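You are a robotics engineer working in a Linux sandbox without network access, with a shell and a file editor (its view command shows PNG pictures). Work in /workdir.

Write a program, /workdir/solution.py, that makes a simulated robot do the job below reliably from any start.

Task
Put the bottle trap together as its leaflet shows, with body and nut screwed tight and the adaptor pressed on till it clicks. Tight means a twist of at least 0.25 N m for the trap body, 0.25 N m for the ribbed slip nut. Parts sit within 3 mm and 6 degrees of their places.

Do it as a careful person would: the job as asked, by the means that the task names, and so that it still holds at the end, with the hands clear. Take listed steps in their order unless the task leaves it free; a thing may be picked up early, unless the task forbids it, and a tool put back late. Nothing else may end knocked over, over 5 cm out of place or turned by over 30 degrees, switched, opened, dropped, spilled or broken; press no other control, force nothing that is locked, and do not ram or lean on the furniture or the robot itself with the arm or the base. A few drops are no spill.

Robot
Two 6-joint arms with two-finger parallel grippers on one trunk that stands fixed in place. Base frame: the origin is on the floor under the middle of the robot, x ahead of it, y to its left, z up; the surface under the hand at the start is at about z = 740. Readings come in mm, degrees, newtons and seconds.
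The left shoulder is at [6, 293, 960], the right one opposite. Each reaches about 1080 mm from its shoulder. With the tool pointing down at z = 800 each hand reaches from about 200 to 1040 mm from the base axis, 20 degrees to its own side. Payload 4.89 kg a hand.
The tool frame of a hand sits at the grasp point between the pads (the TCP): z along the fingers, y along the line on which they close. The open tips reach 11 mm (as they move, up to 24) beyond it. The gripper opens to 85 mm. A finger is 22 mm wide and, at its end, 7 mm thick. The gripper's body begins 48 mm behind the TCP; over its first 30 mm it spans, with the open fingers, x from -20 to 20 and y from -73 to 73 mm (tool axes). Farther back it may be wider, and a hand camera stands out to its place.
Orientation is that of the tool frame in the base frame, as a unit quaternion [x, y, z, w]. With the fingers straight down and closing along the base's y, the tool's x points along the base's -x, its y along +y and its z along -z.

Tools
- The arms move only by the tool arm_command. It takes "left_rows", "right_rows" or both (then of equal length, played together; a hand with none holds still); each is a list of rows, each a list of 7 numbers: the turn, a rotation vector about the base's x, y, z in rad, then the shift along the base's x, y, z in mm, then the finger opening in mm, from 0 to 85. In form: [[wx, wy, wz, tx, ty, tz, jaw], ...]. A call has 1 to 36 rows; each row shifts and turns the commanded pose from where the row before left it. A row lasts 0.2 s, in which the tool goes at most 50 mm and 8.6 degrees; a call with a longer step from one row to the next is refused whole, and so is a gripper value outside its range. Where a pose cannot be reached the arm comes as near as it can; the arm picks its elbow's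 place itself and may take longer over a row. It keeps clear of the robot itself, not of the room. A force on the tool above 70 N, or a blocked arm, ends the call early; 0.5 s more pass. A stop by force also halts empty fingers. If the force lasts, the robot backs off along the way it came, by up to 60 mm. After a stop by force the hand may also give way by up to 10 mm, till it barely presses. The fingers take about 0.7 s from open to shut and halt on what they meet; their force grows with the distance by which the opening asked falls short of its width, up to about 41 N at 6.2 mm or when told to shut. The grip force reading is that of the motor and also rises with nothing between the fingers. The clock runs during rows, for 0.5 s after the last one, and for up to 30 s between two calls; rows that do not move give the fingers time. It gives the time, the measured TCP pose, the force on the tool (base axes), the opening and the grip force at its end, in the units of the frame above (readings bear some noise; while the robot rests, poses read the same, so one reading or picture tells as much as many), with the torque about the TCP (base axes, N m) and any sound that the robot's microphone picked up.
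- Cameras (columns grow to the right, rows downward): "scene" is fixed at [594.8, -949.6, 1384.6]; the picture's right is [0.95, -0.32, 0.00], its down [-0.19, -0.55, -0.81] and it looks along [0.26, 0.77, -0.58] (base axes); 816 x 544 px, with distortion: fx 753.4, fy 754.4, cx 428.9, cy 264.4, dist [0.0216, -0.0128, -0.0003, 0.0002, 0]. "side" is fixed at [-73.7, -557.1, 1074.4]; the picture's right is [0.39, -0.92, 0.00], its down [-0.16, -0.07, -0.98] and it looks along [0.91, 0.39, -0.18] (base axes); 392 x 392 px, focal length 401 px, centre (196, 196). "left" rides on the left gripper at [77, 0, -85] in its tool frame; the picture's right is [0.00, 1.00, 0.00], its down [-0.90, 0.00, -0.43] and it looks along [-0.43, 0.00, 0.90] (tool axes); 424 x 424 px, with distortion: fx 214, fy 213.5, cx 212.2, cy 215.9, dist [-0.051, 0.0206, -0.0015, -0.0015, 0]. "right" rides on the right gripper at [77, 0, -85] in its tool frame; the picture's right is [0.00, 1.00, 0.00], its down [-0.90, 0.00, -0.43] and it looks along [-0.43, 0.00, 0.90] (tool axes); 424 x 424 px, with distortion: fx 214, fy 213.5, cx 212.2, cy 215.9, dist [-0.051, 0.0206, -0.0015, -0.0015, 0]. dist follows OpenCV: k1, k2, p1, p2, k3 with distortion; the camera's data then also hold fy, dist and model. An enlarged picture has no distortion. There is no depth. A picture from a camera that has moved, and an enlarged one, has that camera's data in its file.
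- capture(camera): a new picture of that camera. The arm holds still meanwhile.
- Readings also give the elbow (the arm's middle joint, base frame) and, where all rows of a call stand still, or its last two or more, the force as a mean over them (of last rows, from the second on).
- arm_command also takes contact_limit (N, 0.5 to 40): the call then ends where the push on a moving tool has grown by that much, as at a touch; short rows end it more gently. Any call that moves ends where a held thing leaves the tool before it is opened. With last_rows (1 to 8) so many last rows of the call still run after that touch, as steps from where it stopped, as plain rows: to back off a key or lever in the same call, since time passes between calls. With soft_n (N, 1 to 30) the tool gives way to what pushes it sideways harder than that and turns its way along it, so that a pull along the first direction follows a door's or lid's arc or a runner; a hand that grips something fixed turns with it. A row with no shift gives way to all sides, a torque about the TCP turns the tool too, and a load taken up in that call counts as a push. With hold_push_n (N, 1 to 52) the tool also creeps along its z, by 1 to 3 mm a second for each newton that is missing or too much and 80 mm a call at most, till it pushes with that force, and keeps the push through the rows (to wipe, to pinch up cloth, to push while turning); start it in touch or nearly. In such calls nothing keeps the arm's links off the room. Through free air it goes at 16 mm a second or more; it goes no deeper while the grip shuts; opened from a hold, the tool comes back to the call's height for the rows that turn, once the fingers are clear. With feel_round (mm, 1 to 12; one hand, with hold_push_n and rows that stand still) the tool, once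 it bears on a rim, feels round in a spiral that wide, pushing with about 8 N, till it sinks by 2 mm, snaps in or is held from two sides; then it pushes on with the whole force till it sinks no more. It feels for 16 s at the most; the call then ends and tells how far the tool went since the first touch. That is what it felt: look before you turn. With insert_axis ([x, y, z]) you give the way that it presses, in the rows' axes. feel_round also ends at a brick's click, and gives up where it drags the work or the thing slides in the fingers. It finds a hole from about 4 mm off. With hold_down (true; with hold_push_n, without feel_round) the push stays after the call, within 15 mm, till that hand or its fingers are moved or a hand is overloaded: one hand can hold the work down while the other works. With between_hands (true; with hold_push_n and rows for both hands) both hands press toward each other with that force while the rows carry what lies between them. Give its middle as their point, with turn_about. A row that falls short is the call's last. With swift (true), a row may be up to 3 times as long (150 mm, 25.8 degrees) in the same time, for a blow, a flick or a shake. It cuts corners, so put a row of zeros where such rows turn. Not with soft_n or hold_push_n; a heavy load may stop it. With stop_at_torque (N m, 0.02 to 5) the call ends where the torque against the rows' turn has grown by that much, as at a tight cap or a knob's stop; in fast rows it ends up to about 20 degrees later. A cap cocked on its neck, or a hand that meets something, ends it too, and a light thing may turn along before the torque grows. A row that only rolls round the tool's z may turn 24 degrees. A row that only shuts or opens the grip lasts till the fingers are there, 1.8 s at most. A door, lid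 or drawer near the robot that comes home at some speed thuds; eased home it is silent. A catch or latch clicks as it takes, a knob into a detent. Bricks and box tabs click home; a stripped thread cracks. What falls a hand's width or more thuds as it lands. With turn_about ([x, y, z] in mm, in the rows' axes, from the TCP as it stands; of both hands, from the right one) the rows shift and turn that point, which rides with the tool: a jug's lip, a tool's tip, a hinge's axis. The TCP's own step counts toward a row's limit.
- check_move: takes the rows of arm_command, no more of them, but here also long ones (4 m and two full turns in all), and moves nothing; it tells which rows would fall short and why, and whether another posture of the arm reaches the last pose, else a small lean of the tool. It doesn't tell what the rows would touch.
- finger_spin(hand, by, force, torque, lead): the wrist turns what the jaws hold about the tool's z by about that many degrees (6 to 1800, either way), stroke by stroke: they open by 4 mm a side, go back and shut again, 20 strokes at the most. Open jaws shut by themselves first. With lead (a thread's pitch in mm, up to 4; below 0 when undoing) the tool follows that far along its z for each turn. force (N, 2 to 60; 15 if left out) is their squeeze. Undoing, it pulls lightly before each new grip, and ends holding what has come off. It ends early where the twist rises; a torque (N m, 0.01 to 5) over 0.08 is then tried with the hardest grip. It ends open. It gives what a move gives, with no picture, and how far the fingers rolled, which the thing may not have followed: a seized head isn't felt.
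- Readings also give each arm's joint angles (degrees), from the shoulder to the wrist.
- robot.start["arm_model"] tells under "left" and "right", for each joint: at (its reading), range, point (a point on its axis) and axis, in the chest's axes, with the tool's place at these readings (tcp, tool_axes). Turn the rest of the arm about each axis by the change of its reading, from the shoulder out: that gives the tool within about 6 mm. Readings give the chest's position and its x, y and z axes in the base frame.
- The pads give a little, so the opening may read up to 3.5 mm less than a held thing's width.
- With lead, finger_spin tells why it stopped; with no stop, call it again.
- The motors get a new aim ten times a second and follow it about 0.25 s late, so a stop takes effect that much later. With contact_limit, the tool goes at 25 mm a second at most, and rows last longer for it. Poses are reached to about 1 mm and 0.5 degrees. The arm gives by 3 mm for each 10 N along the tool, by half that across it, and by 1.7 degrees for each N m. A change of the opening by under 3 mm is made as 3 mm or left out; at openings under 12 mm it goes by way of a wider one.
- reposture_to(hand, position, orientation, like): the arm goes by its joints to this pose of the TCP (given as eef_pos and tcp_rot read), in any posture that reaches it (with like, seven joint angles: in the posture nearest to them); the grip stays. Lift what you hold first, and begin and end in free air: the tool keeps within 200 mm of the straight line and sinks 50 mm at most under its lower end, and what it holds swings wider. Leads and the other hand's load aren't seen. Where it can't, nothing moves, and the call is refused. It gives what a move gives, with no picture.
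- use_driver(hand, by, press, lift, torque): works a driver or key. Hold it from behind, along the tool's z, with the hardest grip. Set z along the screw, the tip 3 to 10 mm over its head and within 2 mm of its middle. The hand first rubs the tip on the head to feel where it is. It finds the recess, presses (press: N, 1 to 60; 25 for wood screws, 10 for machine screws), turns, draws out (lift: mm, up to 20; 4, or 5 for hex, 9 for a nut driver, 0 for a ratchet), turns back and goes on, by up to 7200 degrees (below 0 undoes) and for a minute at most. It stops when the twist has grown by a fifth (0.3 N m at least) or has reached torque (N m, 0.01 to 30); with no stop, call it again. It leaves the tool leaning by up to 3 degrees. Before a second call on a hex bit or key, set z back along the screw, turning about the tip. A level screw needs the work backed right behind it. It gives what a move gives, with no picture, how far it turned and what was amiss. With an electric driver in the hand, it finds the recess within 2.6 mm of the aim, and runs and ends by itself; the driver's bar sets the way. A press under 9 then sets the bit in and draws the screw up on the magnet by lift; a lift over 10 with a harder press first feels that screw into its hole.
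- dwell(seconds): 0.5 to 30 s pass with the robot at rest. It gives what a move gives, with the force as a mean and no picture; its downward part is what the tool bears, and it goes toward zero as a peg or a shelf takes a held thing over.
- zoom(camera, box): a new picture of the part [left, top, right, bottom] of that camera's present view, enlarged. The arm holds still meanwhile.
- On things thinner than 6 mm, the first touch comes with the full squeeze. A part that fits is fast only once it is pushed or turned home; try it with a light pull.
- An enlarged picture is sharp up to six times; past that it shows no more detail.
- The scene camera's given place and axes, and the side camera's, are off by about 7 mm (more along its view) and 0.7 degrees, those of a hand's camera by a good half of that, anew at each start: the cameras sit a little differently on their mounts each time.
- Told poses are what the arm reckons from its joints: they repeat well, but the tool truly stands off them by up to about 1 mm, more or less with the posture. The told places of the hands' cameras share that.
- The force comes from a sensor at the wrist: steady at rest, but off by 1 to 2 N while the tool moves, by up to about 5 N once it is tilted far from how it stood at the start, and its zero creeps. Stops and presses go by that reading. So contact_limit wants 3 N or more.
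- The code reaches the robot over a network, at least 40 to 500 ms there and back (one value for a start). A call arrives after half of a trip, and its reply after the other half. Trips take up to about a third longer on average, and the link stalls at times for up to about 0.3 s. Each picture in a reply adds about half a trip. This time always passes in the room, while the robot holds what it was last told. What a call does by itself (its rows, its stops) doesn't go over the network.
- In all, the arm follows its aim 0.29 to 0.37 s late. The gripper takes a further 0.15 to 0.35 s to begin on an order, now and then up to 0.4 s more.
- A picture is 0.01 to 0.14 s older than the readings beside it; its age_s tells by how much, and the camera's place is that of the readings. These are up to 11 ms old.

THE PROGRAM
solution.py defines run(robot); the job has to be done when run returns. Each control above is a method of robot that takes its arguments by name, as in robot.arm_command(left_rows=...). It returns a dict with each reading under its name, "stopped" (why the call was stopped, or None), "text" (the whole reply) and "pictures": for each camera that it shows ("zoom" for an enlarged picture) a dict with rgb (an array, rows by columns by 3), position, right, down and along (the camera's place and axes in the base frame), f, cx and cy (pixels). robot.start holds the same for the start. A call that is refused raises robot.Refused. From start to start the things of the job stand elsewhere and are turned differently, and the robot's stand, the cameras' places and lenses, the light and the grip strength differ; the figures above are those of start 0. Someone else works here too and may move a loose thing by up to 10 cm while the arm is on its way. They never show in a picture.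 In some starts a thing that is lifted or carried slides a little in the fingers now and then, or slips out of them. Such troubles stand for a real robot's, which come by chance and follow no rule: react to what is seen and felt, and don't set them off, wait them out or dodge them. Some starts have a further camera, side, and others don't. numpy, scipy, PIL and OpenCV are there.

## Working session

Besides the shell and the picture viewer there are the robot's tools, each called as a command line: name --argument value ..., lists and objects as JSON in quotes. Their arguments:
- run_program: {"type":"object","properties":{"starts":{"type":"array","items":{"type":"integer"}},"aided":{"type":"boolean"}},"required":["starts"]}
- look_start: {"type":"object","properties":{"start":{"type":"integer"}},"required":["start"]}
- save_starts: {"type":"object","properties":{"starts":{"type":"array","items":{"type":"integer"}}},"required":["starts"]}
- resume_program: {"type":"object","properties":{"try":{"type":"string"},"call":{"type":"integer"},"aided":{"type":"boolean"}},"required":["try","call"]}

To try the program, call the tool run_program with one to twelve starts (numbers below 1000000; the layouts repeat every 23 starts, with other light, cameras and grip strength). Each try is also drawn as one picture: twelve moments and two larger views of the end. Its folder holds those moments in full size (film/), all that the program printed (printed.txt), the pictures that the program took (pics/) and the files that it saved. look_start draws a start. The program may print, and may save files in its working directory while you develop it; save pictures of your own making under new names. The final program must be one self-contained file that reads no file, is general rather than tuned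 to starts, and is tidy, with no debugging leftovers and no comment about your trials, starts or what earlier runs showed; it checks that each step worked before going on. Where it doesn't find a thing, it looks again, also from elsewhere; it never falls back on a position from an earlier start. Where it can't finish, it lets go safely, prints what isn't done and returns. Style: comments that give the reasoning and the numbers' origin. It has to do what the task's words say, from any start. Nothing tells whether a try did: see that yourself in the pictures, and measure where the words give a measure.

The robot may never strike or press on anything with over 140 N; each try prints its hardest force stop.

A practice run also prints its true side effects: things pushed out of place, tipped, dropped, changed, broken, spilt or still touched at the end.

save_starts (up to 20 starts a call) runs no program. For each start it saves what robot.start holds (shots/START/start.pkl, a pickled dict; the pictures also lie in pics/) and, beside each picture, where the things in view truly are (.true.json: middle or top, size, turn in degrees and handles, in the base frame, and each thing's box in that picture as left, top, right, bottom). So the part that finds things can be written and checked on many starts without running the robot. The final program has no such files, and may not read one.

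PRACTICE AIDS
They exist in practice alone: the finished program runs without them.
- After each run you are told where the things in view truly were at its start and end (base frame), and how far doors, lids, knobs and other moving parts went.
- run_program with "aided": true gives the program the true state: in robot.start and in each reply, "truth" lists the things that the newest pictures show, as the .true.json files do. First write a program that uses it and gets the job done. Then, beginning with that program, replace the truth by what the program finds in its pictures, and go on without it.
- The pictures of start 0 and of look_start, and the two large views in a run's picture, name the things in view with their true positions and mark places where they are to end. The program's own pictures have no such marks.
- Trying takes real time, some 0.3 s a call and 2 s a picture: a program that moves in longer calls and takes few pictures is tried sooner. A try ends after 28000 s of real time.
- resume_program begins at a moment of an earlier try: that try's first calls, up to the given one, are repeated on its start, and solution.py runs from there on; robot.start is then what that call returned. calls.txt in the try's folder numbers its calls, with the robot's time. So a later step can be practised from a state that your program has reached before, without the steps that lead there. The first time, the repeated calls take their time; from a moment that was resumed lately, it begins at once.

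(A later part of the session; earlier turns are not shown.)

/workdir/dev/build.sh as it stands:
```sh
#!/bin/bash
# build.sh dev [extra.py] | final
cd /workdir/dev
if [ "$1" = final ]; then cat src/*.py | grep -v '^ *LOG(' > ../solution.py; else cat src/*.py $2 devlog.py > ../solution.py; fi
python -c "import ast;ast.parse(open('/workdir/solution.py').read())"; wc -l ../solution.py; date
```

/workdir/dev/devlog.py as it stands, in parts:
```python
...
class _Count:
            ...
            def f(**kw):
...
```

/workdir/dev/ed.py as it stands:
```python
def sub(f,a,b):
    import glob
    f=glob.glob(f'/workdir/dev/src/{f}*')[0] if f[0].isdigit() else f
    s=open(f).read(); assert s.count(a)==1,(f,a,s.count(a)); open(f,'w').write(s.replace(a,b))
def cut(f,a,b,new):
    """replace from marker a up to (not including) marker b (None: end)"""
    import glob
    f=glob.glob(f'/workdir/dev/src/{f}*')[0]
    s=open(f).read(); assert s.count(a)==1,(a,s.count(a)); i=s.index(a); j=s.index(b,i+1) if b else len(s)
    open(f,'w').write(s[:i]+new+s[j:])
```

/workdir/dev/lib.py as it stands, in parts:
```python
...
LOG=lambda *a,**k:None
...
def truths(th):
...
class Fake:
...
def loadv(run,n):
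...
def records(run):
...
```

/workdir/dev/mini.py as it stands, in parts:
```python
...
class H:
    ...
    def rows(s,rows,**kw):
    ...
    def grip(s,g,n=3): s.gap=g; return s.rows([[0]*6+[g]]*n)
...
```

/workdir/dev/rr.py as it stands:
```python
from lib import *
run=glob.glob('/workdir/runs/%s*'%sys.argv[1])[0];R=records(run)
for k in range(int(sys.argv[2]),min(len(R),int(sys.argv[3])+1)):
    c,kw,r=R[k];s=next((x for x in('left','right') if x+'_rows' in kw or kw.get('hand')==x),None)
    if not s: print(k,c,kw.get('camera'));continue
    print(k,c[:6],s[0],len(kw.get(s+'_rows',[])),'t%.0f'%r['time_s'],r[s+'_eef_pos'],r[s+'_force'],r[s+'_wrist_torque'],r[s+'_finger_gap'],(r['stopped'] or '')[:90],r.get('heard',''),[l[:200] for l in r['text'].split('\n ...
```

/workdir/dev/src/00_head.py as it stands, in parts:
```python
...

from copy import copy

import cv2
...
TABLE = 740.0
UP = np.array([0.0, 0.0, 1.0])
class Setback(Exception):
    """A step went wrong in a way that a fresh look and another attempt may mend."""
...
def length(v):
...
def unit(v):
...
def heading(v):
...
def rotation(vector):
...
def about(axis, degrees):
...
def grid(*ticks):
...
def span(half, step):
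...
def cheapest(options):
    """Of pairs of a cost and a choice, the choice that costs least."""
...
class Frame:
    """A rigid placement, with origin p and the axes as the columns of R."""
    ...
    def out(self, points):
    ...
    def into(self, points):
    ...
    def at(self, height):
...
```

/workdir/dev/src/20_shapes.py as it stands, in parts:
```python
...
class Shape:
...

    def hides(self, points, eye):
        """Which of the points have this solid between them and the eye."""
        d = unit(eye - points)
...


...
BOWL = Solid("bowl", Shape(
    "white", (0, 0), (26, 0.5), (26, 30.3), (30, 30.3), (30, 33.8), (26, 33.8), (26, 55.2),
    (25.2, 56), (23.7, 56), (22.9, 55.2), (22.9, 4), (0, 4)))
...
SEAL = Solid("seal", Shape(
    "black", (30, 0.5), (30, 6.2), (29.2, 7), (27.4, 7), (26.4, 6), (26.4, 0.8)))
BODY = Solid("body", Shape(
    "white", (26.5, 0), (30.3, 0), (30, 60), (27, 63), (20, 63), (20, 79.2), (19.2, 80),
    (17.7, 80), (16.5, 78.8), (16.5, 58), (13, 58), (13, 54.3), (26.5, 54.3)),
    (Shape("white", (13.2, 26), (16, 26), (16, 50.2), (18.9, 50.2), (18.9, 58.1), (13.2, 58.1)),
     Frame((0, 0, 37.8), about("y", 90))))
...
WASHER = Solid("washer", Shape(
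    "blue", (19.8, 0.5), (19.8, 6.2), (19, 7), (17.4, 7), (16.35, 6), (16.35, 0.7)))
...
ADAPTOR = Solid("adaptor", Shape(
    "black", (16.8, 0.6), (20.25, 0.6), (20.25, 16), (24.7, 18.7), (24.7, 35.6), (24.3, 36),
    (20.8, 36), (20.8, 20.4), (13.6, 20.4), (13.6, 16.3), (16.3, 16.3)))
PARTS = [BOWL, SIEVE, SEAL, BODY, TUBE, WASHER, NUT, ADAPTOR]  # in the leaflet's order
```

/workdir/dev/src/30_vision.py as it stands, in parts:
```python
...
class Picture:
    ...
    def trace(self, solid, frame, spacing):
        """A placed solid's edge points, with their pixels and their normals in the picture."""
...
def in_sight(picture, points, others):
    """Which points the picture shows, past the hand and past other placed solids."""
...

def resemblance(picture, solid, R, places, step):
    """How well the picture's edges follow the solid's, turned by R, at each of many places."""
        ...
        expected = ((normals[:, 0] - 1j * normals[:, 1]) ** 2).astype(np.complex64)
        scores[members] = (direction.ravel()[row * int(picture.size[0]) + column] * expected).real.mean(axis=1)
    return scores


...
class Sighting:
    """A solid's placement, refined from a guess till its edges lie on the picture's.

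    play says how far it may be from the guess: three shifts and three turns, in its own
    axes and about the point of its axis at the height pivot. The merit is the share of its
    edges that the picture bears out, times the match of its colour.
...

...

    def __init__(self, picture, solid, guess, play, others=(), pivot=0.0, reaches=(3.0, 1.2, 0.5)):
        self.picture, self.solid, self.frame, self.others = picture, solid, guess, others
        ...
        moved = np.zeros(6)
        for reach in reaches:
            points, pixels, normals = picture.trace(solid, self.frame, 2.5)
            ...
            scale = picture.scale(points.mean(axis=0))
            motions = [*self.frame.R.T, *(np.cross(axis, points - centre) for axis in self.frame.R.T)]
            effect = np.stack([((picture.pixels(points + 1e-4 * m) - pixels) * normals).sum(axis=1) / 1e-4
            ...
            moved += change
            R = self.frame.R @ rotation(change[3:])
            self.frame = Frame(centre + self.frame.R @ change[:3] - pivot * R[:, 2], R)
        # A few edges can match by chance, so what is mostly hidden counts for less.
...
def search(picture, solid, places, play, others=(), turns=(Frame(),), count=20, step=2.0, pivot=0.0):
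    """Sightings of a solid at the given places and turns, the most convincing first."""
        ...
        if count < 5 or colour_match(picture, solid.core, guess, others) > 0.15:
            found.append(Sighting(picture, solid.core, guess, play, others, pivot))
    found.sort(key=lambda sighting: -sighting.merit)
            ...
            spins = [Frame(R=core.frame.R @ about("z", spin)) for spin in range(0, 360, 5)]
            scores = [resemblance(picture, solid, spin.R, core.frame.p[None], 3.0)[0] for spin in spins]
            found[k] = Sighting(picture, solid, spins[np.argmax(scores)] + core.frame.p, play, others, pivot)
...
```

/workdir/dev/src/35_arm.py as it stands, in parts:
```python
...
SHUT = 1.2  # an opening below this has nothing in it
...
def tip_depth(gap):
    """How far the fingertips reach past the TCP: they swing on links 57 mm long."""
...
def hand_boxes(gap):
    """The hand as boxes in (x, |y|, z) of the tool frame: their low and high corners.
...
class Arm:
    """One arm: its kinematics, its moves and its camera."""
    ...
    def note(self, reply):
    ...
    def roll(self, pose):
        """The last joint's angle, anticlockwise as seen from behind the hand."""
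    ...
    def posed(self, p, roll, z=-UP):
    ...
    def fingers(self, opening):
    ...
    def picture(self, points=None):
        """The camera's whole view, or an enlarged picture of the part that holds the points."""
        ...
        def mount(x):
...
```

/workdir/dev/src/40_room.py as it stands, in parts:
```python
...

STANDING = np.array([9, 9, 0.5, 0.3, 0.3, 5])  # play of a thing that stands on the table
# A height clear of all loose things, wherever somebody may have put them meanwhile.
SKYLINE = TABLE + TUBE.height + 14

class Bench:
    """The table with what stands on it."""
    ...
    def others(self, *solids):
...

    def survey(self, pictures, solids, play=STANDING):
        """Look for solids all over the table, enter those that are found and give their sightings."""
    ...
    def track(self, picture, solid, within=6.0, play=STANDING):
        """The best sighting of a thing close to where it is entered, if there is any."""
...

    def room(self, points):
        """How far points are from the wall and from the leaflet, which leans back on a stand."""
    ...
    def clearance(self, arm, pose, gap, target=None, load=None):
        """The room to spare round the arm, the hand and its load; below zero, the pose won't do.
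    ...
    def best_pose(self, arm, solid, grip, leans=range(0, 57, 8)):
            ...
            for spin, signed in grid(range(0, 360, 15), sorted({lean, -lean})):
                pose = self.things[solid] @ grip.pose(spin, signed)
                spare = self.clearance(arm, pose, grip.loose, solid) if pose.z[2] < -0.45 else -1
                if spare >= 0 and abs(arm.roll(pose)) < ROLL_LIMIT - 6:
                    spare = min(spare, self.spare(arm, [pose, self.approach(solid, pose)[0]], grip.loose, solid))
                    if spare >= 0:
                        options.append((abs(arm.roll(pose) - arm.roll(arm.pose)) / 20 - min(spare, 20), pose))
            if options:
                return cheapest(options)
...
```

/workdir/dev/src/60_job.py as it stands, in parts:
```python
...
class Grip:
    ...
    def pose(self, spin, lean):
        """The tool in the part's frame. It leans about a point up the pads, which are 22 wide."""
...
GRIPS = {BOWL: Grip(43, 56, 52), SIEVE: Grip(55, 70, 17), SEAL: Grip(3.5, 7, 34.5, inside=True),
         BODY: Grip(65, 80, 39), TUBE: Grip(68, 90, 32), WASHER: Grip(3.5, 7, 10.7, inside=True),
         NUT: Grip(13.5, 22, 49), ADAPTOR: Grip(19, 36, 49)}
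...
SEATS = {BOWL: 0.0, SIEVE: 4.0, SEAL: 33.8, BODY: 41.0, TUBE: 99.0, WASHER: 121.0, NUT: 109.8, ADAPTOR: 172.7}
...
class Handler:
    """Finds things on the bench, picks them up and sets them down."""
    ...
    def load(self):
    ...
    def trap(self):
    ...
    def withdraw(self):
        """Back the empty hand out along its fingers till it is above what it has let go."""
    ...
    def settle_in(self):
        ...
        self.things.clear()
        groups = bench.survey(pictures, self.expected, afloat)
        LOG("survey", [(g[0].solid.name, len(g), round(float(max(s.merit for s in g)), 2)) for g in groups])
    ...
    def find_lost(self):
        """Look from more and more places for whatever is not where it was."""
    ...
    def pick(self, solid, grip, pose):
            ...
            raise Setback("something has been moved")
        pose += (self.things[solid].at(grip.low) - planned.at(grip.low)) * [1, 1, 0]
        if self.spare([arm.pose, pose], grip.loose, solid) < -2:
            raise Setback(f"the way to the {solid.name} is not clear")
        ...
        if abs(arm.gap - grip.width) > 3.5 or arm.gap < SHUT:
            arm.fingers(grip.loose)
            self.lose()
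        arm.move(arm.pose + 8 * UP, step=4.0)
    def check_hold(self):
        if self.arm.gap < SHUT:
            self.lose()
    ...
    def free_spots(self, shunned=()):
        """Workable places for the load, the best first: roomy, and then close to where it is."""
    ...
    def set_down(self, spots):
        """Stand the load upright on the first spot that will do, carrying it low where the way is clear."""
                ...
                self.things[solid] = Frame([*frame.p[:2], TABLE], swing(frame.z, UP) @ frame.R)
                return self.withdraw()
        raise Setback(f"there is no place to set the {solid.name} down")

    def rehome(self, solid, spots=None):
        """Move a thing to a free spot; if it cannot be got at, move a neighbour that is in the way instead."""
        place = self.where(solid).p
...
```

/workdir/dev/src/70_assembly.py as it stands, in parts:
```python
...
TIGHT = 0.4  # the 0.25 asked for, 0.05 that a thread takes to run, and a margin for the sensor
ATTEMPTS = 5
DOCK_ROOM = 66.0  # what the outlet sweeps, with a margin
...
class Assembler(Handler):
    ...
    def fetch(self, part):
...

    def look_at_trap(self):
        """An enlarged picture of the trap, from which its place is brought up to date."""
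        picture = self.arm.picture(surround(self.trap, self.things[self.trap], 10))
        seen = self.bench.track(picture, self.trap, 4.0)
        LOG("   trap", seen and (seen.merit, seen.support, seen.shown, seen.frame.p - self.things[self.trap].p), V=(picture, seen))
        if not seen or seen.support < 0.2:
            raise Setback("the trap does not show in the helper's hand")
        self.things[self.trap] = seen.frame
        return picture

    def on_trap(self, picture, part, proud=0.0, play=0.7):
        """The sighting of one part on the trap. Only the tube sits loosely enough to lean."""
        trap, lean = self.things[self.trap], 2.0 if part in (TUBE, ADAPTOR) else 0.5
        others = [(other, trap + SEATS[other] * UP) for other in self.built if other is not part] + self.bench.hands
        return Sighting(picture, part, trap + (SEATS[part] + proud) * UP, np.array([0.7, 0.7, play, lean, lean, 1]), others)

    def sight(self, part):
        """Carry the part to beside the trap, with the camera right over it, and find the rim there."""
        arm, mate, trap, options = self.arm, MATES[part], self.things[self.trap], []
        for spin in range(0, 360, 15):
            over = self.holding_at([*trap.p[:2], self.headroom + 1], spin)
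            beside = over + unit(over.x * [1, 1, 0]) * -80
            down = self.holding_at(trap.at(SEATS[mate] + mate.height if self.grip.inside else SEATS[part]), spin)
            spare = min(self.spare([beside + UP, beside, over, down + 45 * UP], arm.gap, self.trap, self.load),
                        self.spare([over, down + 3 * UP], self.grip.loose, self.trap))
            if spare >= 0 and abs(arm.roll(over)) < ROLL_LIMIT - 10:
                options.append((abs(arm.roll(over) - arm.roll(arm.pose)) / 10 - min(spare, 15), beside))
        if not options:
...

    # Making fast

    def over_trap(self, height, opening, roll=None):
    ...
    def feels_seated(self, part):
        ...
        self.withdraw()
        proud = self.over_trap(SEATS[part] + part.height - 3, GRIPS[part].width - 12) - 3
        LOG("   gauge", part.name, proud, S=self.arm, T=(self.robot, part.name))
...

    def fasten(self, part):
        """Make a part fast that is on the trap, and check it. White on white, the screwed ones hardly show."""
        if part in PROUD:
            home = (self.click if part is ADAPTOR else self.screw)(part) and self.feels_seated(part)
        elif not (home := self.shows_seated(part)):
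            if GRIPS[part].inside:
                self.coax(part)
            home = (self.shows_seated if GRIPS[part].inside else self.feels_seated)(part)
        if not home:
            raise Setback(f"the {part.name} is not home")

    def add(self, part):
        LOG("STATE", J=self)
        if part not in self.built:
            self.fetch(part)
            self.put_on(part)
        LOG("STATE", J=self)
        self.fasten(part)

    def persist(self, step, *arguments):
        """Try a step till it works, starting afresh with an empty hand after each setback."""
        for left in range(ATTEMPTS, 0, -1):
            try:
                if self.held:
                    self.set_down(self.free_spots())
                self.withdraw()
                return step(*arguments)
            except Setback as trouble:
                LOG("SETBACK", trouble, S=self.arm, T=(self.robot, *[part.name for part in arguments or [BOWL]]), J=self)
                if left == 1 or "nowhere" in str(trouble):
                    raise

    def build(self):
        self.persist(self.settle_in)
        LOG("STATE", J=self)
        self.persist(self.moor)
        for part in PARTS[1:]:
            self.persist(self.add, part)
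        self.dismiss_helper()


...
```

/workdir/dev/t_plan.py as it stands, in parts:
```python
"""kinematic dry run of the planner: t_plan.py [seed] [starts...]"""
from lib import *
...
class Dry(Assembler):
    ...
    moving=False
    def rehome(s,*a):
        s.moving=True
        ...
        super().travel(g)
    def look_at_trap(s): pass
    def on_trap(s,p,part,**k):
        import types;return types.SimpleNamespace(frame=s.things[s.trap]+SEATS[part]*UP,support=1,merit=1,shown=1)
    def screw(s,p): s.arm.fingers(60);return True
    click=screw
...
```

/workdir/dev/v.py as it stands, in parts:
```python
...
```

```bash
cd /workdir; for r in runs/029*; do echo $r; grep -v "held\|picked\|^ trap\|^ rim\|^ miss" $r/log.txt | cut -c1-220 | head -50; done
```

```text
runs/029_start15
survey [('nut', 3, 0.44), ('bowl', 3, 0.44), ('seal', 3, 0.38), ('washer', 3, 0.44), ('tube', 3, 0.41), ('adaptor', 3, 0.27), ('sieve', 1, 0.39), ('body', 1, 0.29)]
mount [-1.72 2.5 6.91 -0.09 0.14 -0.17] 0.28 [ 0.47 0.38 1.05 -1.51 1.25 0.38 -0.18 0.97 -0.17]
dock [ 668.94 -155.86 740. ] -0.00 ['adaptor']
set down adaptor [ 815.5 -122.6 739.5] 0.06 | #30 t74 z780.9 F[0.1, -0.1, 2.9] Tz-0.01 g48.0/29  
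dock [ 688.03 -136.77 740. ] -0.00 []
set down bowl [ 688.26 -136.19 739.83] 0.20 | #45 t102 z804.0 F[-0.5, -1, 4.6] Tz-0.01 g51.9/29  
dock [ 688.26 -136.19 740. ] -0.00 []
helper [-0.58 0.07 -0.01] [26.8, 75.6, 0, 83.1, 238.3, 71.9, -3.3] | #51 t123 z757.0 F[-1.7, 1.6, -0.1] Tz0.02 g70.6/0  
helper | #52 t125 z757.2 F[-1.6, 1.5, -0.1] Tz0.01 g50.7/29   {bowl [689, -136] y-158.0 t0 [740, 796]}
put sieve proud 0.19 [0.38 0.05 4.21] | #67 t153 z823.8 F[0.6, -0.1, 0.8] Tz0.00 g16.8/29  the force on the tool chang 
 seat sieve 0.34 0.64 0.64 0.27 {sieve [689, -136] y-28.0 t0 [744, 814]}
set down seal [ 886.45 -193.69 739.56] 0.14 | #81 t176 z766.4 F[-0.5, -0.5, 3] Tz0.01 g5.1/27  
put seal proud -1.33 [ 0.11 0.2 51.24] | #96 t203 z818.2 F[0.2, -0.5, 3.8] Tz0.00 g37.8/0  
 seat seal 0.25 0.70 0.47 0.04 {seal [689, -136] y127.0 t0 [774, 781]}
set down body [ 900.77 -236.16 739.97] 0.39 | #113 t231 z830.1 F[-1.8, -1.4, 2.6] Tz0.03 g40.2/29  
put body proud -0.31 [ 0.44 0.47 46.56] | #130 t261 z874.9 F[0.4, -1.1, 0.7] Tz0.02 g40.2/29  the force on the tool chang 
spin the twist at the wrist rose to the torque asked for 740.00 None 869.50 {bowl [689, -136] y-158.0 t0 [740, 796]} {body [699, -145] y-43.0 t0 [781, 861]}
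 gauge body -0.80 | #136 t332 z884.7 F[0.5, -0.9, 0.3] Tz0.01 g26.9/0   {body [699, -145] y-43.0 t0 [781, 861]}
put tube proud -0.45 [ 0.03 -0.22 98.45] | #153 t358 z930.2 F[0.3, -1.2, 0.4] Tz0.01 g30.8/29  the force on the tool chang 
 seat tube 0.28 0.59 0.90 -0.05 {tube [689, -137] y-15.0 t0 [839, 929]}
SETBACK the fingers met something on their way to the washer | #162 t372 z782.3 F[3, -2.3, 1.8] Tz0.01 g0.0/23  the force on the tool chang  {washer [776, -204] y51.0 t0 [740, 747]}
 seeking ['washer']
SETBACK the fingers met something on their way to the washer | #170 t383 z781.1 F[2, -2.3, 1.7] Tz0.03 g0.0/23  the force on the tool chang  {washer [776, -204] y51.0 t0 [740, 747]}
 seeking ['washer']
SETBACK the fingers met something on their way to the washer | #178 t394 z782.1 F[2.5, -1.8, 0.8] Tz0.02 g0.0/23  the force on the tool chang  {washer [776, -204] y51.0 t0 [740, 747]}
 seeking ['washer']
SETBACK the fingers met something on their way to the washer | #186 t406 z781.0 F[2.6, -2.4, 1] Tz0.01 g0.0/16  the force on the tool chang  {washer [776, -204] y51.0 t0 [740, 747]}
 seeking ['washer']
SETBACK the fingers met something on their way to the washer | #194 t417 z781.6 F[2.6, -2.3, 0.6] Tz0.02 g0.0/24  the force on the tool chang  {washer [776, -204] y51.0 t0 [740, 747]}
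cpu 39.31
runs/029_start40
survey [('bowl', 3, 0.48), ('body', 3, 0.4), ('nut', 3, 0.37), ('washer', 3, 0.41), ('sieve', 3, 0.38), ('seal', 2, 0.37), ('adaptor', 3, 0.25), ('tube', 3, 0.21)]
mount [ 2.05 -5.54 -1.56 0.13 -0.22 0.08] 0.31 [ 0.39 0.08 1.21 -0.49 0.57 0.13 0.23 0.63 -0. ]
dock [475. 305. 740.] 40.00 []
 gone seal (0.14 0.29)
SETBACK something has been moved | #19 t53 z869.0 F[-0.3, 0.3, -0.1] Tz0.00 g68.4/0   {bowl [757, 336] y128.0 t0 [740, 796]}
 seeking ['seal']
dock [475. 305. 740.] 40.00 []
set down bowl [475.07 305.33 739.91] 0.09 | #33 t76 z804.6 F[0.1, 0.6, 0.7] Tz0.02 g52.0/36  the force on the tool chang 
dock [475.07 305.33 740. ] 40.00 []
helper [ 0.68 0.38 -0.08] [55.5, 55.3, 0, 79, 25.7, -104.6, 4.8] | #42 t102 z759.0 F[2.6, -1.2, -2.7] Tz0.35 g70.4/0  
helper | #43 t105 z759.0 F[2.7, -0.9, -2.7] Tz0.30 g52.0/35   {bowl [475, 307] y128.0 t0 [740, 796]}
set down sieve [723.42 362.3 739.85] 0.13 | #56 t121 z820.4 F[-0.9, -0.3, 4.4] Tz0.04 g16.8/36  
put sieve proud 0.07 [ 0.38 -0.46 3.95] | #73 t148 z823.9 F[0.3, 0.7, 1] Tz0.01 g16.8/36  the force on the tool chang 
 seat sieve 0.53 0.57 0.61 0.04 {sieve [475, 307] y-111.0 t0 [744, 814]}
set down seal [723.19 402.15 740. ] 0.11 | #87 t170 z768.7 F[-0.3, 0.6, 3.3] Tz0.07 g3.2/31  
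put seal proud -1.84 [ 0.26 -0.38 50.69] | #102 t191 z818.1 F[0, -0.1, 4.7] Tz0.01 g38.0/0  
 seat seal 0.33 0.78 0.51 -0.16 {seal [475, 307] y16.0 t0 [774, 781]}
SETBACK the body is not in the fingers | #119 t213 z857.6 F[-0.2, 0.1, -0.1] Tz0.01 g0.0/29   {body [763, 387] y-91.0 t0 [740, 820]}
 seeking ['body']
put body proud -0.10 [-0.53 0.58 46.9 ] | #139 t242 z874.7 F[-0.1, 0.7, 0.9] Tz0.03 g38.4/35  the force on the tool chang 
spin the twist at the wrist rose to the torque asked for 725.00 None 869.80 {bowl [474, 307] y129.0 t0 [740, 796]} {body [471, 293] y-105.0 t0 [781, 861]}
 gauge body -1.07 | #144 t301 z884.3 F[0.1, 0.2, 0.9] Tz0.04 g27.2/0  the force on the tool chang  {body [471, 293] y-105.0 t0 [781, 861]}
 gone adaptor (0.14 0.53)
SETBACK something has been moved | #148 t304 z880.3 F[-0.1, 0.8, 0] Tz0.02 g48.0/0   {tube [602, 211] y-31.0 t0 [740, 830]}
 seeking ['adaptor']
 seeking ['adaptor']
 gone adaptor (0.14 0.54)
SETBACK something has been moved | #154 t313 z880.7 F[0, 0.4, 0.2] Tz0.01 g48.0/0   {tube [602, 211] y-31.0 t0 [740, 830]}
 seeking ['adaptor']
 seeking ['adaptor']
 gone adaptor (0.15 0.55)
SETBACK something has been moved | #160 t321 z880.6 F[0, 0.7, 0.4] Tz0.02 g48.0/0   {tube [602, 211] y-31.0 t0 [740, 830]}
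 seeking ['adaptor']
 seeking ['adaptor']
 gone adaptor (0.14 0.53)
SETBACK something has been moved | #166 t330 z880.8 F[-0.3, 0.8, 0.2] Tz0.02 g48.0/0   {tube [602, 211] y-31.0 t0 [740, 830]}
 seeking ['adaptor']
 seeking ['adaptor']
 gone adaptor (0.15 0.55)
SETBACK something has been moved | #172 t338 z881.3 F[-0.1, 0.9, 0.7] Tz0.01 g48.0/0   {tube [602, 211] y-31.0 t0 [740, 830]}
cpu 58.54
```

```bash
cd /workdir/dev; grep -n "body" ../runs/029_start40/log.txt | cut -c1-200 | sed -n 2,9p; python rr.py 029_start40 113 119; grep "held" ../runs/029_start40/log.txt | cut -c1-100; grep "^ trap" ../runs/029_start15/log.txt | tail -3
```

```text
39:picked body [ 0.05 -0.18 -0.71] lean 8.18 roll 75.17 | #113 t206 z830.1 F[-0.4, 0.4, 3.4] Tz0.04 g39.2/36  
40: held body 0.65 0.65 moved [ 0.02 -0. 0.34] axis [-8.29 0.27] v13
41:SETBACK stopped in row 14 (left hand): the held thing left the tool; the commanded pose is now the measured one | #116 t211 z849.9 F[0.3, 0.1, 0.7] Tz0.02 g28.4/0  the held thing left the too  {bod
42: held body 0.58 0.19 moved [ 3.24 -0.11 19.34] axis [-7.82 0.54] v14
43:SETBACK the body is not in the fingers | #119 t213 z857.6 F[-0.2, 0.1, -0.1] Tz0.01 g0.0/29   {body [763, 387] y-91.0 t0 [740, 820]}
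44: seeking ['body']
45:picked body [0.03 0.19 0.73] lean 0.03 roll 79.22 | #128 t226 z827.5 F[0.1, 0.2, 0.5] Tz0.01 g38.4/35  
48: held body 0.65 0.65 moved [0.06 0.02 0.5 ] axis [ 0.16 -0.22] v16
113 arm_co l 3 t206 [536.6, 435.5, 830.1] [-0.4, 0.4, 3.4] [-0.06, 0.08, 0.04] 39.2   []
114 arm_co l 3 t207 [536.3, 435.5, 837.4] [0.3, 0.5, -0.9] [-0.07, 0.06, 0.01] 39.2   []
115 zoom left
116 arm_co l 14 t211 [763.5, 400.0, 849.9] [0.3, 0.1, 0.7] [-0.04, 0.06, 0.02] 28.4 stopped in row 14 (left hand): the held thing left the tool; the commanded pose is now the  []
117 capture left
118 zoom left
119 arm_co l 2 t213 [763.8, 401.5, 857.6] [-0.2, 0.1, -0.1] [-0.03, -0.02, 0.01] 0.0   []
 held bowl 0.68 0.68 moved [-0.08 0.44 0.36] axis [0.2 0.09] v1
 held bowl 0.67 0.67 moved [-0.07 0.01 0.07] axis [0.21 0.05] v2
 held sieve 0.71 0.71 moved [-0.43 0.01 0.09] axis [-7.9 0.32] v3
 held sieve 0.71 0.71 moved [ 0.01 -0.03 0.02] axis [-7.96 0.35] v4
 held sieve 0.66 0.66 moved [0.23 0.1 0.18] axis [-0.02 0.05] v6
 held sieve 0.66 0.66 moved [-0.04 -0.07 -0.09] axis [0.09 0.12] v7
 held seal 0.66 0.66 moved [-0.37 0.34 0.18] axis [-0.09 0.33] v10
 held seal 0.72 0.72 moved [-0.05 -0. 0.07] axis [0. 0.35] v11
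 held body 0.65 0.65 moved [ 0.02 -0. 0.34] axis [-8.29 0.27] v13
SETBACK stopped in row 14 (left hand): the held thing left the tool; the commanded pose is now the m
 held body 0.58 0.19 moved [ 3.24 -0.11 19.34] axis [-7.82 0.54] v14
 held body 0.65 0.65 moved [0.06 0.02 0.5 ] axis [ 0.16 -0.22] v16
 held body 0.61 0.61 moved [ 0.05 -0.01 0.05] axis [ 0.1 -0.22] v17
 trap (0.16 0.54 1.00 [-0.03 0.32 0.05]) v15
 trap (0.42 0.61 1.00 [-0.33 -0.3 -0.03]) v18
 trap (0.34 0.58 0.99 [ 0.29 1.78 -0.41]) v21
```

```bash
cd /workdir/dev; python - <<'E'
from lib import *
for n in (18,21):
    pic,sol,fr,tool,gap=loadv('../runs/029_start15',n);print(heading(fr.x),fr.p)
R=records('../runs/029_start15');r=R[162][2];a=Arm(Fake(R[0][2]),'right');a.note(r);print(a.pose.p,heading(a.pose.x),heading(a.pose.y))
loc=a.pose.into(fr.out(sol.skin));lo,hi=hand_boxes(0.7);f=np.abs(loc*[0,1,0])+loc*[1,0,1];D=length(f[:,None]-f[:,None].clip(lo,hi));i,k=np.unravel_index(D.argmin(),D.shape);print(D.min(),k,loc[i])
E
python rr.py 029_start15 159 163; python v.py ../runs/029_start15 18 21
```

```text
-42.66374634950586 [ 688.19 -135.78  740.11]
37.42291875112902 [ 688.48 -133.99  739.7 ]
[ 777.1 -203.8  782.3] -135.0769579556249 134.92166074312402
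25.78589592826065 3 [ 13.14  82.14 -51.75]
159 arm_co r 7 t368 [775.6, -204.8, 868.8] [1.0, -0.9, -0.3] [0.14, 0.12, 0.01] 0.0   []
160 capture right
161 arm_co r 5 t370 [776.7, -203.9, 783.4] [2.4, -3.3, 11.5] [0.56, 0.63, 0.06] 0.0   []
162 arm_co r 5 t372 [777.1, -203.8, 782.3] [3.0, -2.3, 1.8] [0.23, 0.27, 0.01] 0.0 stopped in row 3 (right hand): the force on the tool changed by as much as was asked; the   []
163 capture right
```

View /workdir/dev/m1.png

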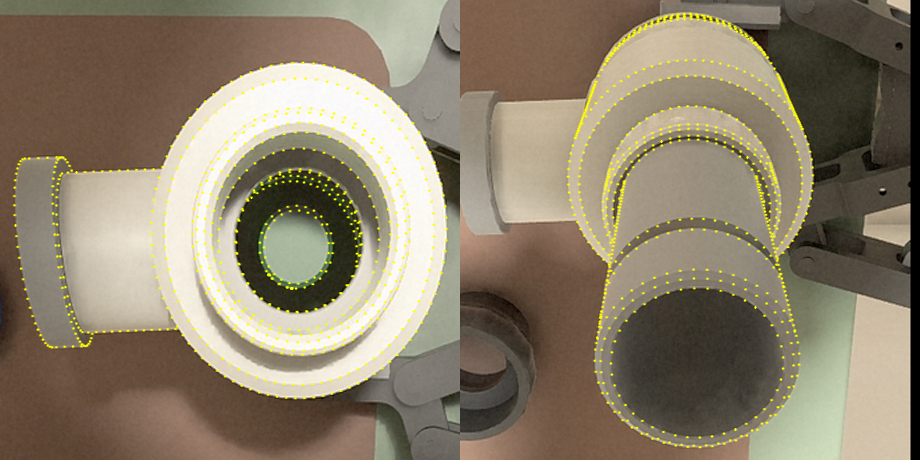

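```bash
cd /workdir/dev; cat >> lib.py <<'E'
def mount_of(run):
    import re
    R0=pickle.load(open(f'{run}/rec.pkl','rb'))[2];j=Handler(Fake(R0))
    l=[x for x in open(f'{run}/log.txt') if x.startswith('mount')][0];x=np.array(re.search(r'\[(.*?)\]',l).group(1).split(),float)
    j.arm.mount=j.arm.mount@Frame(x[:3],rotation(np.radians(x[3:])));return j
def glances(run):
    j=mount_of(run);a=j.arm
    for k,(c,kw,r) in enumerate(records(run)):
        if a.side+'_eef_pos' in r: a.note(r)
        if c=='capture' and kw['camera']==a.side and r.get('truth'):
            a.robot=type('R',(),{'capture':staticmethod(lambda camera,r=r:r)})
            yield k,j,a.picture(),{t['name']:t for t in r['truth']}
E
cat > t_gone.py <<'E'
from lib import *
rng=np.random.default_rng(0);rows=[]
for run in sys.argv[2:]:
    for k,j,pic,th in glances(glob.glob('../runs/'+run+'*')[0]):
        loose={n:t for n,t in th.items() if t.get('foot_top_z',[0])[0]<741.5 and not t.get('tilt')}
        T=truths(th);L=truths(loose);b=j.bench
        for s in L:
            if any(length(f.p-L[s].p)<20 for o,f in T.items() if o is not s): continue
            for neg in (0,1):
                b.things={o:f+UP*([t for n,t in th.items() if n.endswith(o.name)][0]['foot_top_z'][0]-740) for o,f in T.items()}
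                if neg:
                    f=L[s]+np.r_[unit(rng.normal(size=2))*rng.uniform(15,80),0]
                    if any(length(g.p-f.p)<s.radius+o.radius for o,g in T.items() if o is not s): continue
                    b.things[s]=f
                vis=in_sight(pic,pic.trace(s,b.things[s],6.)[0],b.others(s)).mean()
                if vis<.75: continue
                x=b.track(pic,s)
                rows.append((s.name,neg,x.merit if x else 0,x.support if x else 0,length(x.frame.p-L[s].p) if x else 99,length(L[s].p-pic.camera.p)))
pickle.dump(rows,open('/tmp/g%s.pkl'%sys.argv[1],'wb'))
E
(python t_gone.py 1 028 026 & python t_gone.py 2 029_start15 029_start40 021_start1; wait); python - <<'E'
import pickle,numpy as np
np.set_printoptions(precision=2,suppress=True)
R=pickle.load(open('/tmp/g1.pkl','rb'))+pickle.load(open('/tmp/g2.pkl','rb'))
for n in 'bowl sieve seal body tube washer nut adaptor'.split():
    p=np.array([r[2:] for r in R if r[0]==n and not r[1]]);q=np.array([r[2:] for r in R if r[0]==n and r[1] and r[4]>4])
    print(n,len(p),'merit',np.percentile(p[:,0],[0,5,50]),'sup',np.percentile(p[:,1],[0,5,50]),'err',np.percentile(p[:,2],[50,95,100]),'| neg',len(q),np.percentile(q[:,0],[90,100]),np.percentile(q[:,1],[90,100]))
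E
```

```text
bowl 40 merit [0.18 0.24 0.33] sup [0.34 0.36 0.42] err [1.13 2.25 2.7 ] | neg 26 [0.04 0.06] [0.12 0.19]
sieve 37 merit [0.24 0.24 0.31] sup [0.29 0.33 0.38] err [1.59 2.56 3.03] | neg 25 [0.03 0.04] [0.1  0.13]
seal 34 merit [0.08 0.15 0.32] sup [0.26 0.29 0.44] err [1.42 3.74 4.04] | neg 26 [0.03 0.09] [0.19 0.28]
body 44 merit [0.17 0.2  0.28] sup [0.32 0.34 0.4 ] err [1.32 2.58 2.72] | neg 28 [0.08 0.18] [0.17 0.32]
tube 59 merit [0.11 0.15 0.24] sup [0.3  0.35 0.42] err [1.35 2.36 3.34] | neg 45 [0.09 0.2 ] [0.23 0.28]
washer 66 merit [0.19 0.24 0.42] sup [0.38 0.4  0.48] err [0.93 2.9  3.36] | neg 61 [0.   0.11] [0.08 0.33]
nut 64 merit [0.23 0.26 0.36] sup [0.31 0.35 0.49] err [1.03 1.88 2.32] | neg 53 [0.06 0.1 ] [0.15 0.23]
adaptor 115 merit [0.13 0.14 0.27] sup [0.27 0.34 0.42] err [1.07 2.57 9.86] | neg 96 [0.04 0.1 ] [0.12 0.21]
```

```bash
cd /workdir/dev; python - <<'E'
from ed import *
# world-axis play
sub('30','''three shifts and three turns, in its own
    axes and about''','''three shifts and three turns, in the base's
    axes and about''')
sub('30','motions = [*self.frame.R.T, *(np.cross(axis, points - centre) for axis in self.frame.R.T)]','motions = [*np.eye(3), *(np.cross(axis, points - centre) for axis in np.eye(3))]')
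sub('30','''            R = self.frame.R @ rotation(change[3:])
            self.frame = Frame(centre + self.frame.R @ change[:3] - pivot * R[:, 2], R)''','''            R = rotation(change[3:]) @ self.frame.R
            self.frame = Frame(centre + change[:3] - pivot * R[:, 2], R)''')
sub('30','def resemblance(picture, solid, R, places, step):','def resemblance(picture, solid, R, places, step, pool=np.mean):')
sub('30','scores[members] = (direction.ravel()[row * int(picture.size[0]) + column] * expected).real.mean(axis=1)','scores[members] = pool((direction.ravel()[row * int(picture.size[0]) + column] * expected).real, axis=1)')
sub('30','core.frame.p[None], 3.0)[0]','core.frame.p[None], 3.0, np.sum)[0]')
sub('30','''found.append(Sighting(picture, solid.core, guess, play, others, pivot))''','''found.append(Sighting(picture, solid.core, guess, play, others, pivot, 1.5 * step))''')
sub('30','pivot=0.0, reaches=(3.0, 1.2, 0.5)):','pivot=0.0, within=3.0):')
sub('30','for reach in reaches:','for reach in sorted({max(within, 3.0), 3.0, 1.2, 0.5}, reverse=True):')
sub('20','''    def hides(self, points, eye):
        return np.any(''','''    def resting(self, R):
        """The placement in which the solid, turned by R, stands on the level plane through the origin."""
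        radii, heights = self.pieces[0][0].a.T
        return Frame((radii * length(R[:2, 2]) - heights * R[2, 2]).max().clip(0) * UP, R)

    def lying(self):
        """The turn at which it lies on its side: the one that brings its middle lowest."""
        turns = [about("y", tilt) for tilt in range(72, 109)]
        return min(turns, key=lambda R: self.resting(R).at(self.height / 2)[2])

    def hides(self, points, eye):
        return np.any(''')
cut('40','    def survey(','    def room(','''    def sightings(self, picture, solid, play, toppled):
        yield from search(picture, solid, self.places(2.0), play, self.others())
        if toppled and solid not in RINGS:
            middle, lying = solid.height / 2, solid.resting(solid.lying())
            turns = [Frame(R=about("z", yaw)) @ (lying + -lying.at(middle) * [1, 1, 0]) for yaw in range(0, 360, 10)]
            yield from search(picture, solid, self.places(4.0), LYING, self.others(), turns, step=4.0, pivot=middle)

    def survey(self, pictures, solids, play=STANDING, toppled=True):
        """Look for solids all over the table, enter those that are found and give their sightings."""
        claims = []
        for solid in solids:
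            seen = [s for picture in pictures for s in self.sightings(picture, solid, play, toppled)]
            for sighting in seen:
                group = [s for s in seen if length(s.frame.p - sighting.frame.p) < 20 and s.frame.z @ sighting.frame.z > 0.9]
                claims.append((length([s.merit for s in group]), max(group, key=lambda s: s.merit), group))
        groups = []
        # One part's circles can pass for another's, so each place goes to its strongest claim.
        for merit, best, group in sorted(claims, key=lambda claim: -claim[0]):
            middle = best.frame.at(best.solid.height / 2)
            taken = any(length((frame.at(solid.height / 2) - middle)[:2]) < solid.radius + best.solid.radius - 12
                        for solid, frame in self.others())
            if merit > 0.2 and best.solid not in self.things and not taken:
                self.things[best.solid] = best.frame
                groups.append(group)
        return groups

    def track(self, picture, solid, within=6.0, play=STANDING):
        """The best sighting of a thing close to where it is entered, if there is any."""
        frame, others = self.things[solid], self.others(solid)
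        places = grid(frame.p[0] + span(within, 2.0), frame.p[1] + span(within, 2.0), [TABLE])
        play, pivot = (play, 0.0) if frame.tilt < 45 else (LYING, solid.height / 2)
        return next(iter(search(picture, solid, places, play, others, [solid.resting(frame.R)], 2, pivot=pivot)), None)

    def review(self, picture, solids):
        """Bring those things that a picture shows up to date, and strike out those that are gone."""
        confirmed = []
        for solid in solids:
            shown = in_sight(picture, picture.trace(solid, self.things[solid], 6.0)[0], self.others(solid)).mean()
            seen = self.track(picture, solid) if shown > 0.3 else None
            # A thing that is there gives 0.4 and more, an empty place seldom over 0.3.
            evidence = seen.merit + seen.support if seen else 0.0
            if evidence > 0.4 and seen.merit > 0.1:
                self.things[solid] = seen.frame
                confirmed.append(solid)
            elif evidence < 0.33 and shown > 0.75:
                LOG("   gone", solid.name, seen and (seen.merit, seen.support))
                del self.things[solid]
        return confirmed

''')
sub('40','''stands on the table
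''','''stands on the table
LYING = np.array([9, 9, 1, 3, 3, 8])
''') if False else None
sub('40','# A height clear of','LYING = np.array([9, 9, 1, 3, 3, 8])\n# A height clear of')
open('src/20_shapes.py','a').write('RINGS = [SEAL, WASHER]\n')
sub('40','''                pose = self.things[solid] @ grip.pose(spin, signed)
                spare = self.clearance(arm, pose, grip.loose, solid) if pose.z[2] < -0.45 else -1
''','''                pose = self.things[solid] @ grip.pose(spin, signed)
                if pose.z[2] > -0.55 or abs(pose.y[2]) > 0.14:  # On a lying part few spins are of use.
                    continue
                tips = pose.out(grid([-11, 11], np.array([-1, 1]) * (grip.loose / 2 + 7), [tip_depth(grip.width)]))
                pose += UP * max(0.0, TABLE + 1.2 - tips[:, 2].min())
                spare = self.clearance(arm, pose, grip.loose, solid)
''')
sub('60','''        pose += (self.things[solid].at(grip.low) - planned.at(grip.low)) * [1, 1, 0]
''','''        seen, at = self.things[solid], planned.at(grip.low)
        turn = about("z", heading(seen.z) - heading(planned.z) if planned.tilt > 45 else 0)
        pose = Frame([*seen.at(grip.low)[:2], at[2]], turn) @ (pose + -at)
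''')
sub('60','groups = bench.survey(pictures, self.expected, afloat)','groups = bench.survey(pictures, self.expected, afloat, toppled=False)')
sub('60','if self.arm.gap < SHUT:','if self.arm.gap < max(SHUT, self.grip.width - 5):')
sub('60','''    def rehome(''','''    def empty_hand(self):
        """Set down what is held, unless it turns out to be lost, and go clear."""
        try:
            if self.held:
                self.set_down(self.free_spots())
        except Setback:
            if self.held:
                raise
        self.withdraw()

    def rehome(''')

# trap views
cut('70','    def look_at_trap(','    def on_trap(','''    def look_at_trap(self):
        """An enlarged picture of the trap, from which its place and its lean are brought up to date."""
        frame = self.things[self.trap]
        picture = self.arm.picture(surround(self.trap, frame, 10))
        seen = Sighting(picture, self.trap, frame, np.array([3, 3, 0.2, 0.5, 0.5, 3]), self.bench.others(self.trap), within=5.0)
        LOG("   trap", seen and (seen.merit, seen.support, seen.shown, seen.frame.p - self.things[self.trap].p, seen.frame.tilt), V=(picture, seen))
        if seen.support < 0.2:
            raise Setback("the trap does not show in the helper's hand")
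        self.things[self.trap] = self.trap.resting(seen.frame.R) + [*seen.frame.p[:2], TABLE]
        return picture

    def find_outlet(self):
        """See from right above which way the outlet points, for the hand to keep clear of it."""
        arm, frame = self.arm, self.things[self.trap]
        poses = [arm.posed([*frame.p[:2], self.headroom + 45], roll) for roll in span(150, 30)]
        poses = [pose + -77 * pose.x for pose in poses]
        self.travel(cheapest([(abs(arm.roll(pose) - arm.roll(arm.pose)) + 400 * (self.bench.clearance(arm, pose, arm.gap) < 5),
                               pose) for pose in poses]))
        seen = self.bench.track(arm.picture(surround(self.trap.core, frame, 36)), self.trap, 4.0)
        LOG("   outlet", seen and (seen.support, heading(seen.frame.x)), T=(self.robot, "body"))
        if not seen or seen.support < 0.2:
            raise Setback("the trap does not show in the helper's hand")
        self.things[self.trap] = seen.frame

''')
sub('70','''                options.append((abs(arm.roll(over) - arm.roll(arm.pose)) / 10 - min(spare, 15), beside))''','''                # The load had better hang over the table than beyond its edge.
                outward = 25 * (over.x @ self.bench.mat.x)
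                options.append((abs(arm.roll(over) - arm.roll(arm.pose)) / 20 - min(spare, 15) + outward, beside))''')
sub('70','''            arm.fingers(grip.loose)
            raise Setback(f"the {part.name} is not on the trap")''','''            arm.fingers(grip.loose)
            self.miss(part)''')
sub('70','''    # Making fast
''','''    def miss(self, part):
        self.count_in(self.built[:-1])
        raise Setback(f"the {part.name} is not on the trap")

    # Making fast
''')
sub('70','''        self.withdraw()
        return abs(proud) < 2
''','''        self.withdraw()
        if proud < -2.5:
            self.miss(part)
        return proud < 2
''')
sub('70','''SEATS[part] + part.height - 3, GRIPS[part].width - 12) - 3''','''SEATS[part] + part.height - 5, GRIPS[part].width - 12) - 5''')
cut('70','    def fasten(',None,'''    def fasten(self, part):
        """Make a part fast that is on the trap, and check it. White on white, the screwed ones hardly show."""
        if part in RINGS:
            if not self.shows_seated(part):
                self.coax(part)
                if not self.shows_seated(part):
                    self.miss(part)
            return
        if part in PROUD:
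            home = (self.click if part is ADAPTOR else self.screw)(part) and self.feels_seated(part)
        else:
            home = self.shows_seated(part) or self.feels_seated(part)
        if not home:
            raise Setback(f"the {part.name} is not home")
        if part is BODY:
            self.find_outlet()

    def add(self, part):
        LOG("STATE", J=self)
        self.find_lost()
        if part in self.things:
            self.fetch(part)
            self.put_on(part)
        elif part not in self.built:  # It is nowhere on the table, so it may have fallen onto the trap.
            self.count_in(self.built + [part])
        LOG("STATE", J=self)
        self.fasten(part)

    def persist(self, step, *arguments):
        """Try a step till it works, starting afresh with an empty hand after each setback."""
        for left in range(ATTEMPTS, 0, -1):
            try:
                self.empty_hand()
                return step(*arguments)
            except (Setback, self.robot.Refused) as trouble:
                LOG("SETBACK", trouble, S=self.arm, T=(self.robot, *[part.name for part in arguments or [BOWL]]), J=self)
                if left == 1:
                    raise Setback(str(trouble)) from trouble

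    def stand_back(self):
        """Get both hands clear, whatever else has gone wrong."""
        for step in (self.empty_hand, self.dismiss_helper):
            for _ in range(2):
                with suppress(Setback, self.robot.Refused):
                    step()
                    break


def run(robot):
    job, to_do = Assembler(robot), PARTS[1:]
    try:
        job.persist(job.settle_in)
        LOG("STATE", J=job)
        job.persist(job.moor)
        while to_do:
            job.persist(job.add, to_do[0])
            del to_do[0]
    except Setback as trouble:
        print(f"Not done: {trouble}. Still to be fitted: {', '.join(part.name for part in to_do)}.")
    job.stand_back()
''')
sub('00','from copy import copy\n','from contextlib import suppress\nfrom copy import copy\n')
sub('70','ATTEMPTS = 5','ATTEMPTS = 7')
sub('t_plan.py','    def look_at_trap(s): pass\n','    def look_at_trap(s): pass\n    def find_outlet(s): pass\n    def feels_seated(s,p): s.withdraw();s.over_trap(SEATS[p]+p.height,GRIPS[p].width-12);s.withdraw();return True\n')
E
python - <<'E'
import sys;sys.path.insert(0,'/workdir/dev')
from lib import *
for p in PARTS: f=p.resting(p.lying());print(p.name,f.tilt,f.p,p.resting(np.eye(3)).p)
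for n in (18,21):
    pic,sol,fr,tool,gap=loadv('/workdir/runs/029_start15',n);b=Bench(Frame());b.things[sol]=fr;s=b.track(pic,sol,4);print(heading(s.frame.x))
E
python t_plan.py 0 15 17
```

```text
bowl 83.0 [ 0.    0.   26.08] [0. 0. 0.]
sieve 105.00000000000001 [ 0.    0.   26.07] [0. 0. 0.]
seal 108.0 [ 0.    0.   30.45] [0. 0. 0.]
body 90.0 [ 0.   0.  30.3] [0. 0. 0.]
tube 90.0 [ 0.  0. 16.] [0. 0. 0.]
washer 108.0 [ 0.    0.   20.75] [0. 0. 0.]
nut 90.0 [ 0.   0.  24.8] [0. 0. 0.]
adaptor 76.0 [ 0.   0.  19.5] [0. 0. 0.]
-42.651827598621054
-42.984602525661984
15 r nut8 bowl0 ^ dock+71/0 r-6 t179 seal0 body32 | 274s cpu 12
17 l bowl0 dock-45/39 r-4 t122 sieve16 seal16 body8 ^ | 272s cpu 16
```

```bash
cd /workdir/dev; ./build.sh dev; cat > lg.sh <<'E'
#!/bin/bash
# lg.sh RUNPREFIX [all]
cd /workdir; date
for r in runs/$1*; do echo "== $r"; if [ "$2" = all ]; then grep -v "^ held\|picked\|^ trap\|^ rim\|^ miss\|^mount\|^survey\|^dock\|^helper \[" $r/log.txt; else grep "SETBACK\|CRASH\|gone\|coax\|^cpu" $r/log.txt; fi | sed 's/the force on the tool chang/touch/; s/the twist at the wrist rose to the torque asked for/OK/; s/ Tz[-0-9.]*//' | cut -c1-210 | head -${3:-50}; done
E
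chmod +x lg.sh
```

```text
1678 ../solution.py
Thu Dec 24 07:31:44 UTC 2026
```

run_program --starts '[40,38]' --aided true

```text
start 40: the program ran to its end; ended at 554 s after 250 calls; force stops 0; side effects: none; picture: runs/030_start40/film.png
truly, at the start (base frame, mm): trap bowl middle [757.0, 336.0, 768.0], turned 128.0 degrees; scrap sieve middle [609.0, 458.0, 775.0], turned -96.0 degrees; bowl seal middle [732.0, 477.0, 743.0], turned 70.0 degrees; inlet tube middle [602.0, 211.0, 785.0], turned -31.0 degrees; tube washer middle [710.0, 258.0, 743.0], turned 7.0 degrees; trap body middle [536.0, 424.0, 780.0], turned -96.0 degrees; ribbed slip nut middle [618.0, 379.0, 752.0], turned 158.0 degrees; waste adaptor middle [530.0, 231.0, 758.0], turned -9.0 degrees; wooden linen tray middle [680.0, 30.0, 751.0], turned -90.0 degrees; hand towel middle [612.0, -183.0, 760.0], its own corners [[706.0, -142.0, 741.0], [619.0, -99.0, 741.0], [503.0, -292.0, 741.0], [610.0, -159.0, 768.0]], 24% lying open
truly, at the end (base frame, mm): trap bowl middle [474.0, 306.0, 768.0], turned 128.0 degrees; scrap sieve middle [475.0, 306.0, 779.0], turned 174.0 degrees; bowl seal middle [474.0, 306.0, 777.0], turned -42.0 degrees; inlet tube middle [474.0, 306.0, 884.0], turned -19.0 degrees; tube washer middle [474.0, 306.0, 864.0], turned 12.0 degrees; trap body middle [460.0, 309.0, 821.0], turned 166.0 degrees; ribbed slip nut middle [474.0, 306.0, 860.0], turned 117.0 degrees; waste adaptor middle [474.0, 306.0, 931.0], turned -158.0 degrees; hand towel middle [612.0, -183.0, 760.0], its own corners [[706.0, -142.0, 741.0], [619.0, -99.0, 741.0], [503.0, -292.0, 741.0], [610.0, -159.0, 768.0]], 24% lying open; wooden linen tray middle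 [680.0, 30.0, 751.0], turned -90.0 degrees

start 38: the program ran to its end; ended at 602 s after 303 calls; force stops 0; side effects: none; picture: runs/030_start38/film.png
truly, at the start (base frame, mm): trap bowl middle [853.0, -271.0, 768.0], turned -178.0 degrees; scrap sieve middle [947.0, -353.0, 775.0], turned -29.0 degrees; bowl seal middle [941.0, -143.0, 743.0], turned 130.0 degrees; inlet tube middle [755.0, -60.0, 785.0], turned -15.0 degrees; tube washer middle [776.0, -204.0, 743.0], turned 51.0 degrees; trap body middle [1070.0, -156.0, 780.0], turned -47.0 degrees; ribbed slip nut middle [874.0, -21.0, 752.0], turned 155.0 degrees; waste adaptor middle [718.0, -124.0, 758.0], turned 11.0 degrees; hand towel middle [480.0, -527.0, 760.0], its own corners [[575.0, -564.0, 741.0], [544.0, -472.0, 741.0], [326.0, -527.0, 741.0], [496.0, -508.0, 768.0]], 24% lying open; wooden linen tray middle [679.0, -424.0, 751.0], turned -135.0 degrees
truly, at the end (base frame, mm): trap bowl middle [689.0, -134.0, 768.0], turned -160.0 degrees; scrap sieve middle [689.0, -133.0, 779.0], turned -103.0 degrees; bowl seal middle [689.0, -134.0, 777.0], turned 127.0 degrees; inlet tube middle [689.0, -134.0, 884.0], turned -79.0 degrees; tube washer middle [688.0, -134.0, 864.0], turned 101.0 degrees; trap body middle [684.0, -147.0, 821.0], turned -107.0 degrees; ribbed slip nut middle [689.0, -134.0, 860.0], turned 129.0 degrees; waste adaptor middle [689.0, -134.0, 931.0], turned 18.0 degrees; wooden linen tray middle [679.0, -424.0, 751.0], turned -135.0 degrees
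```

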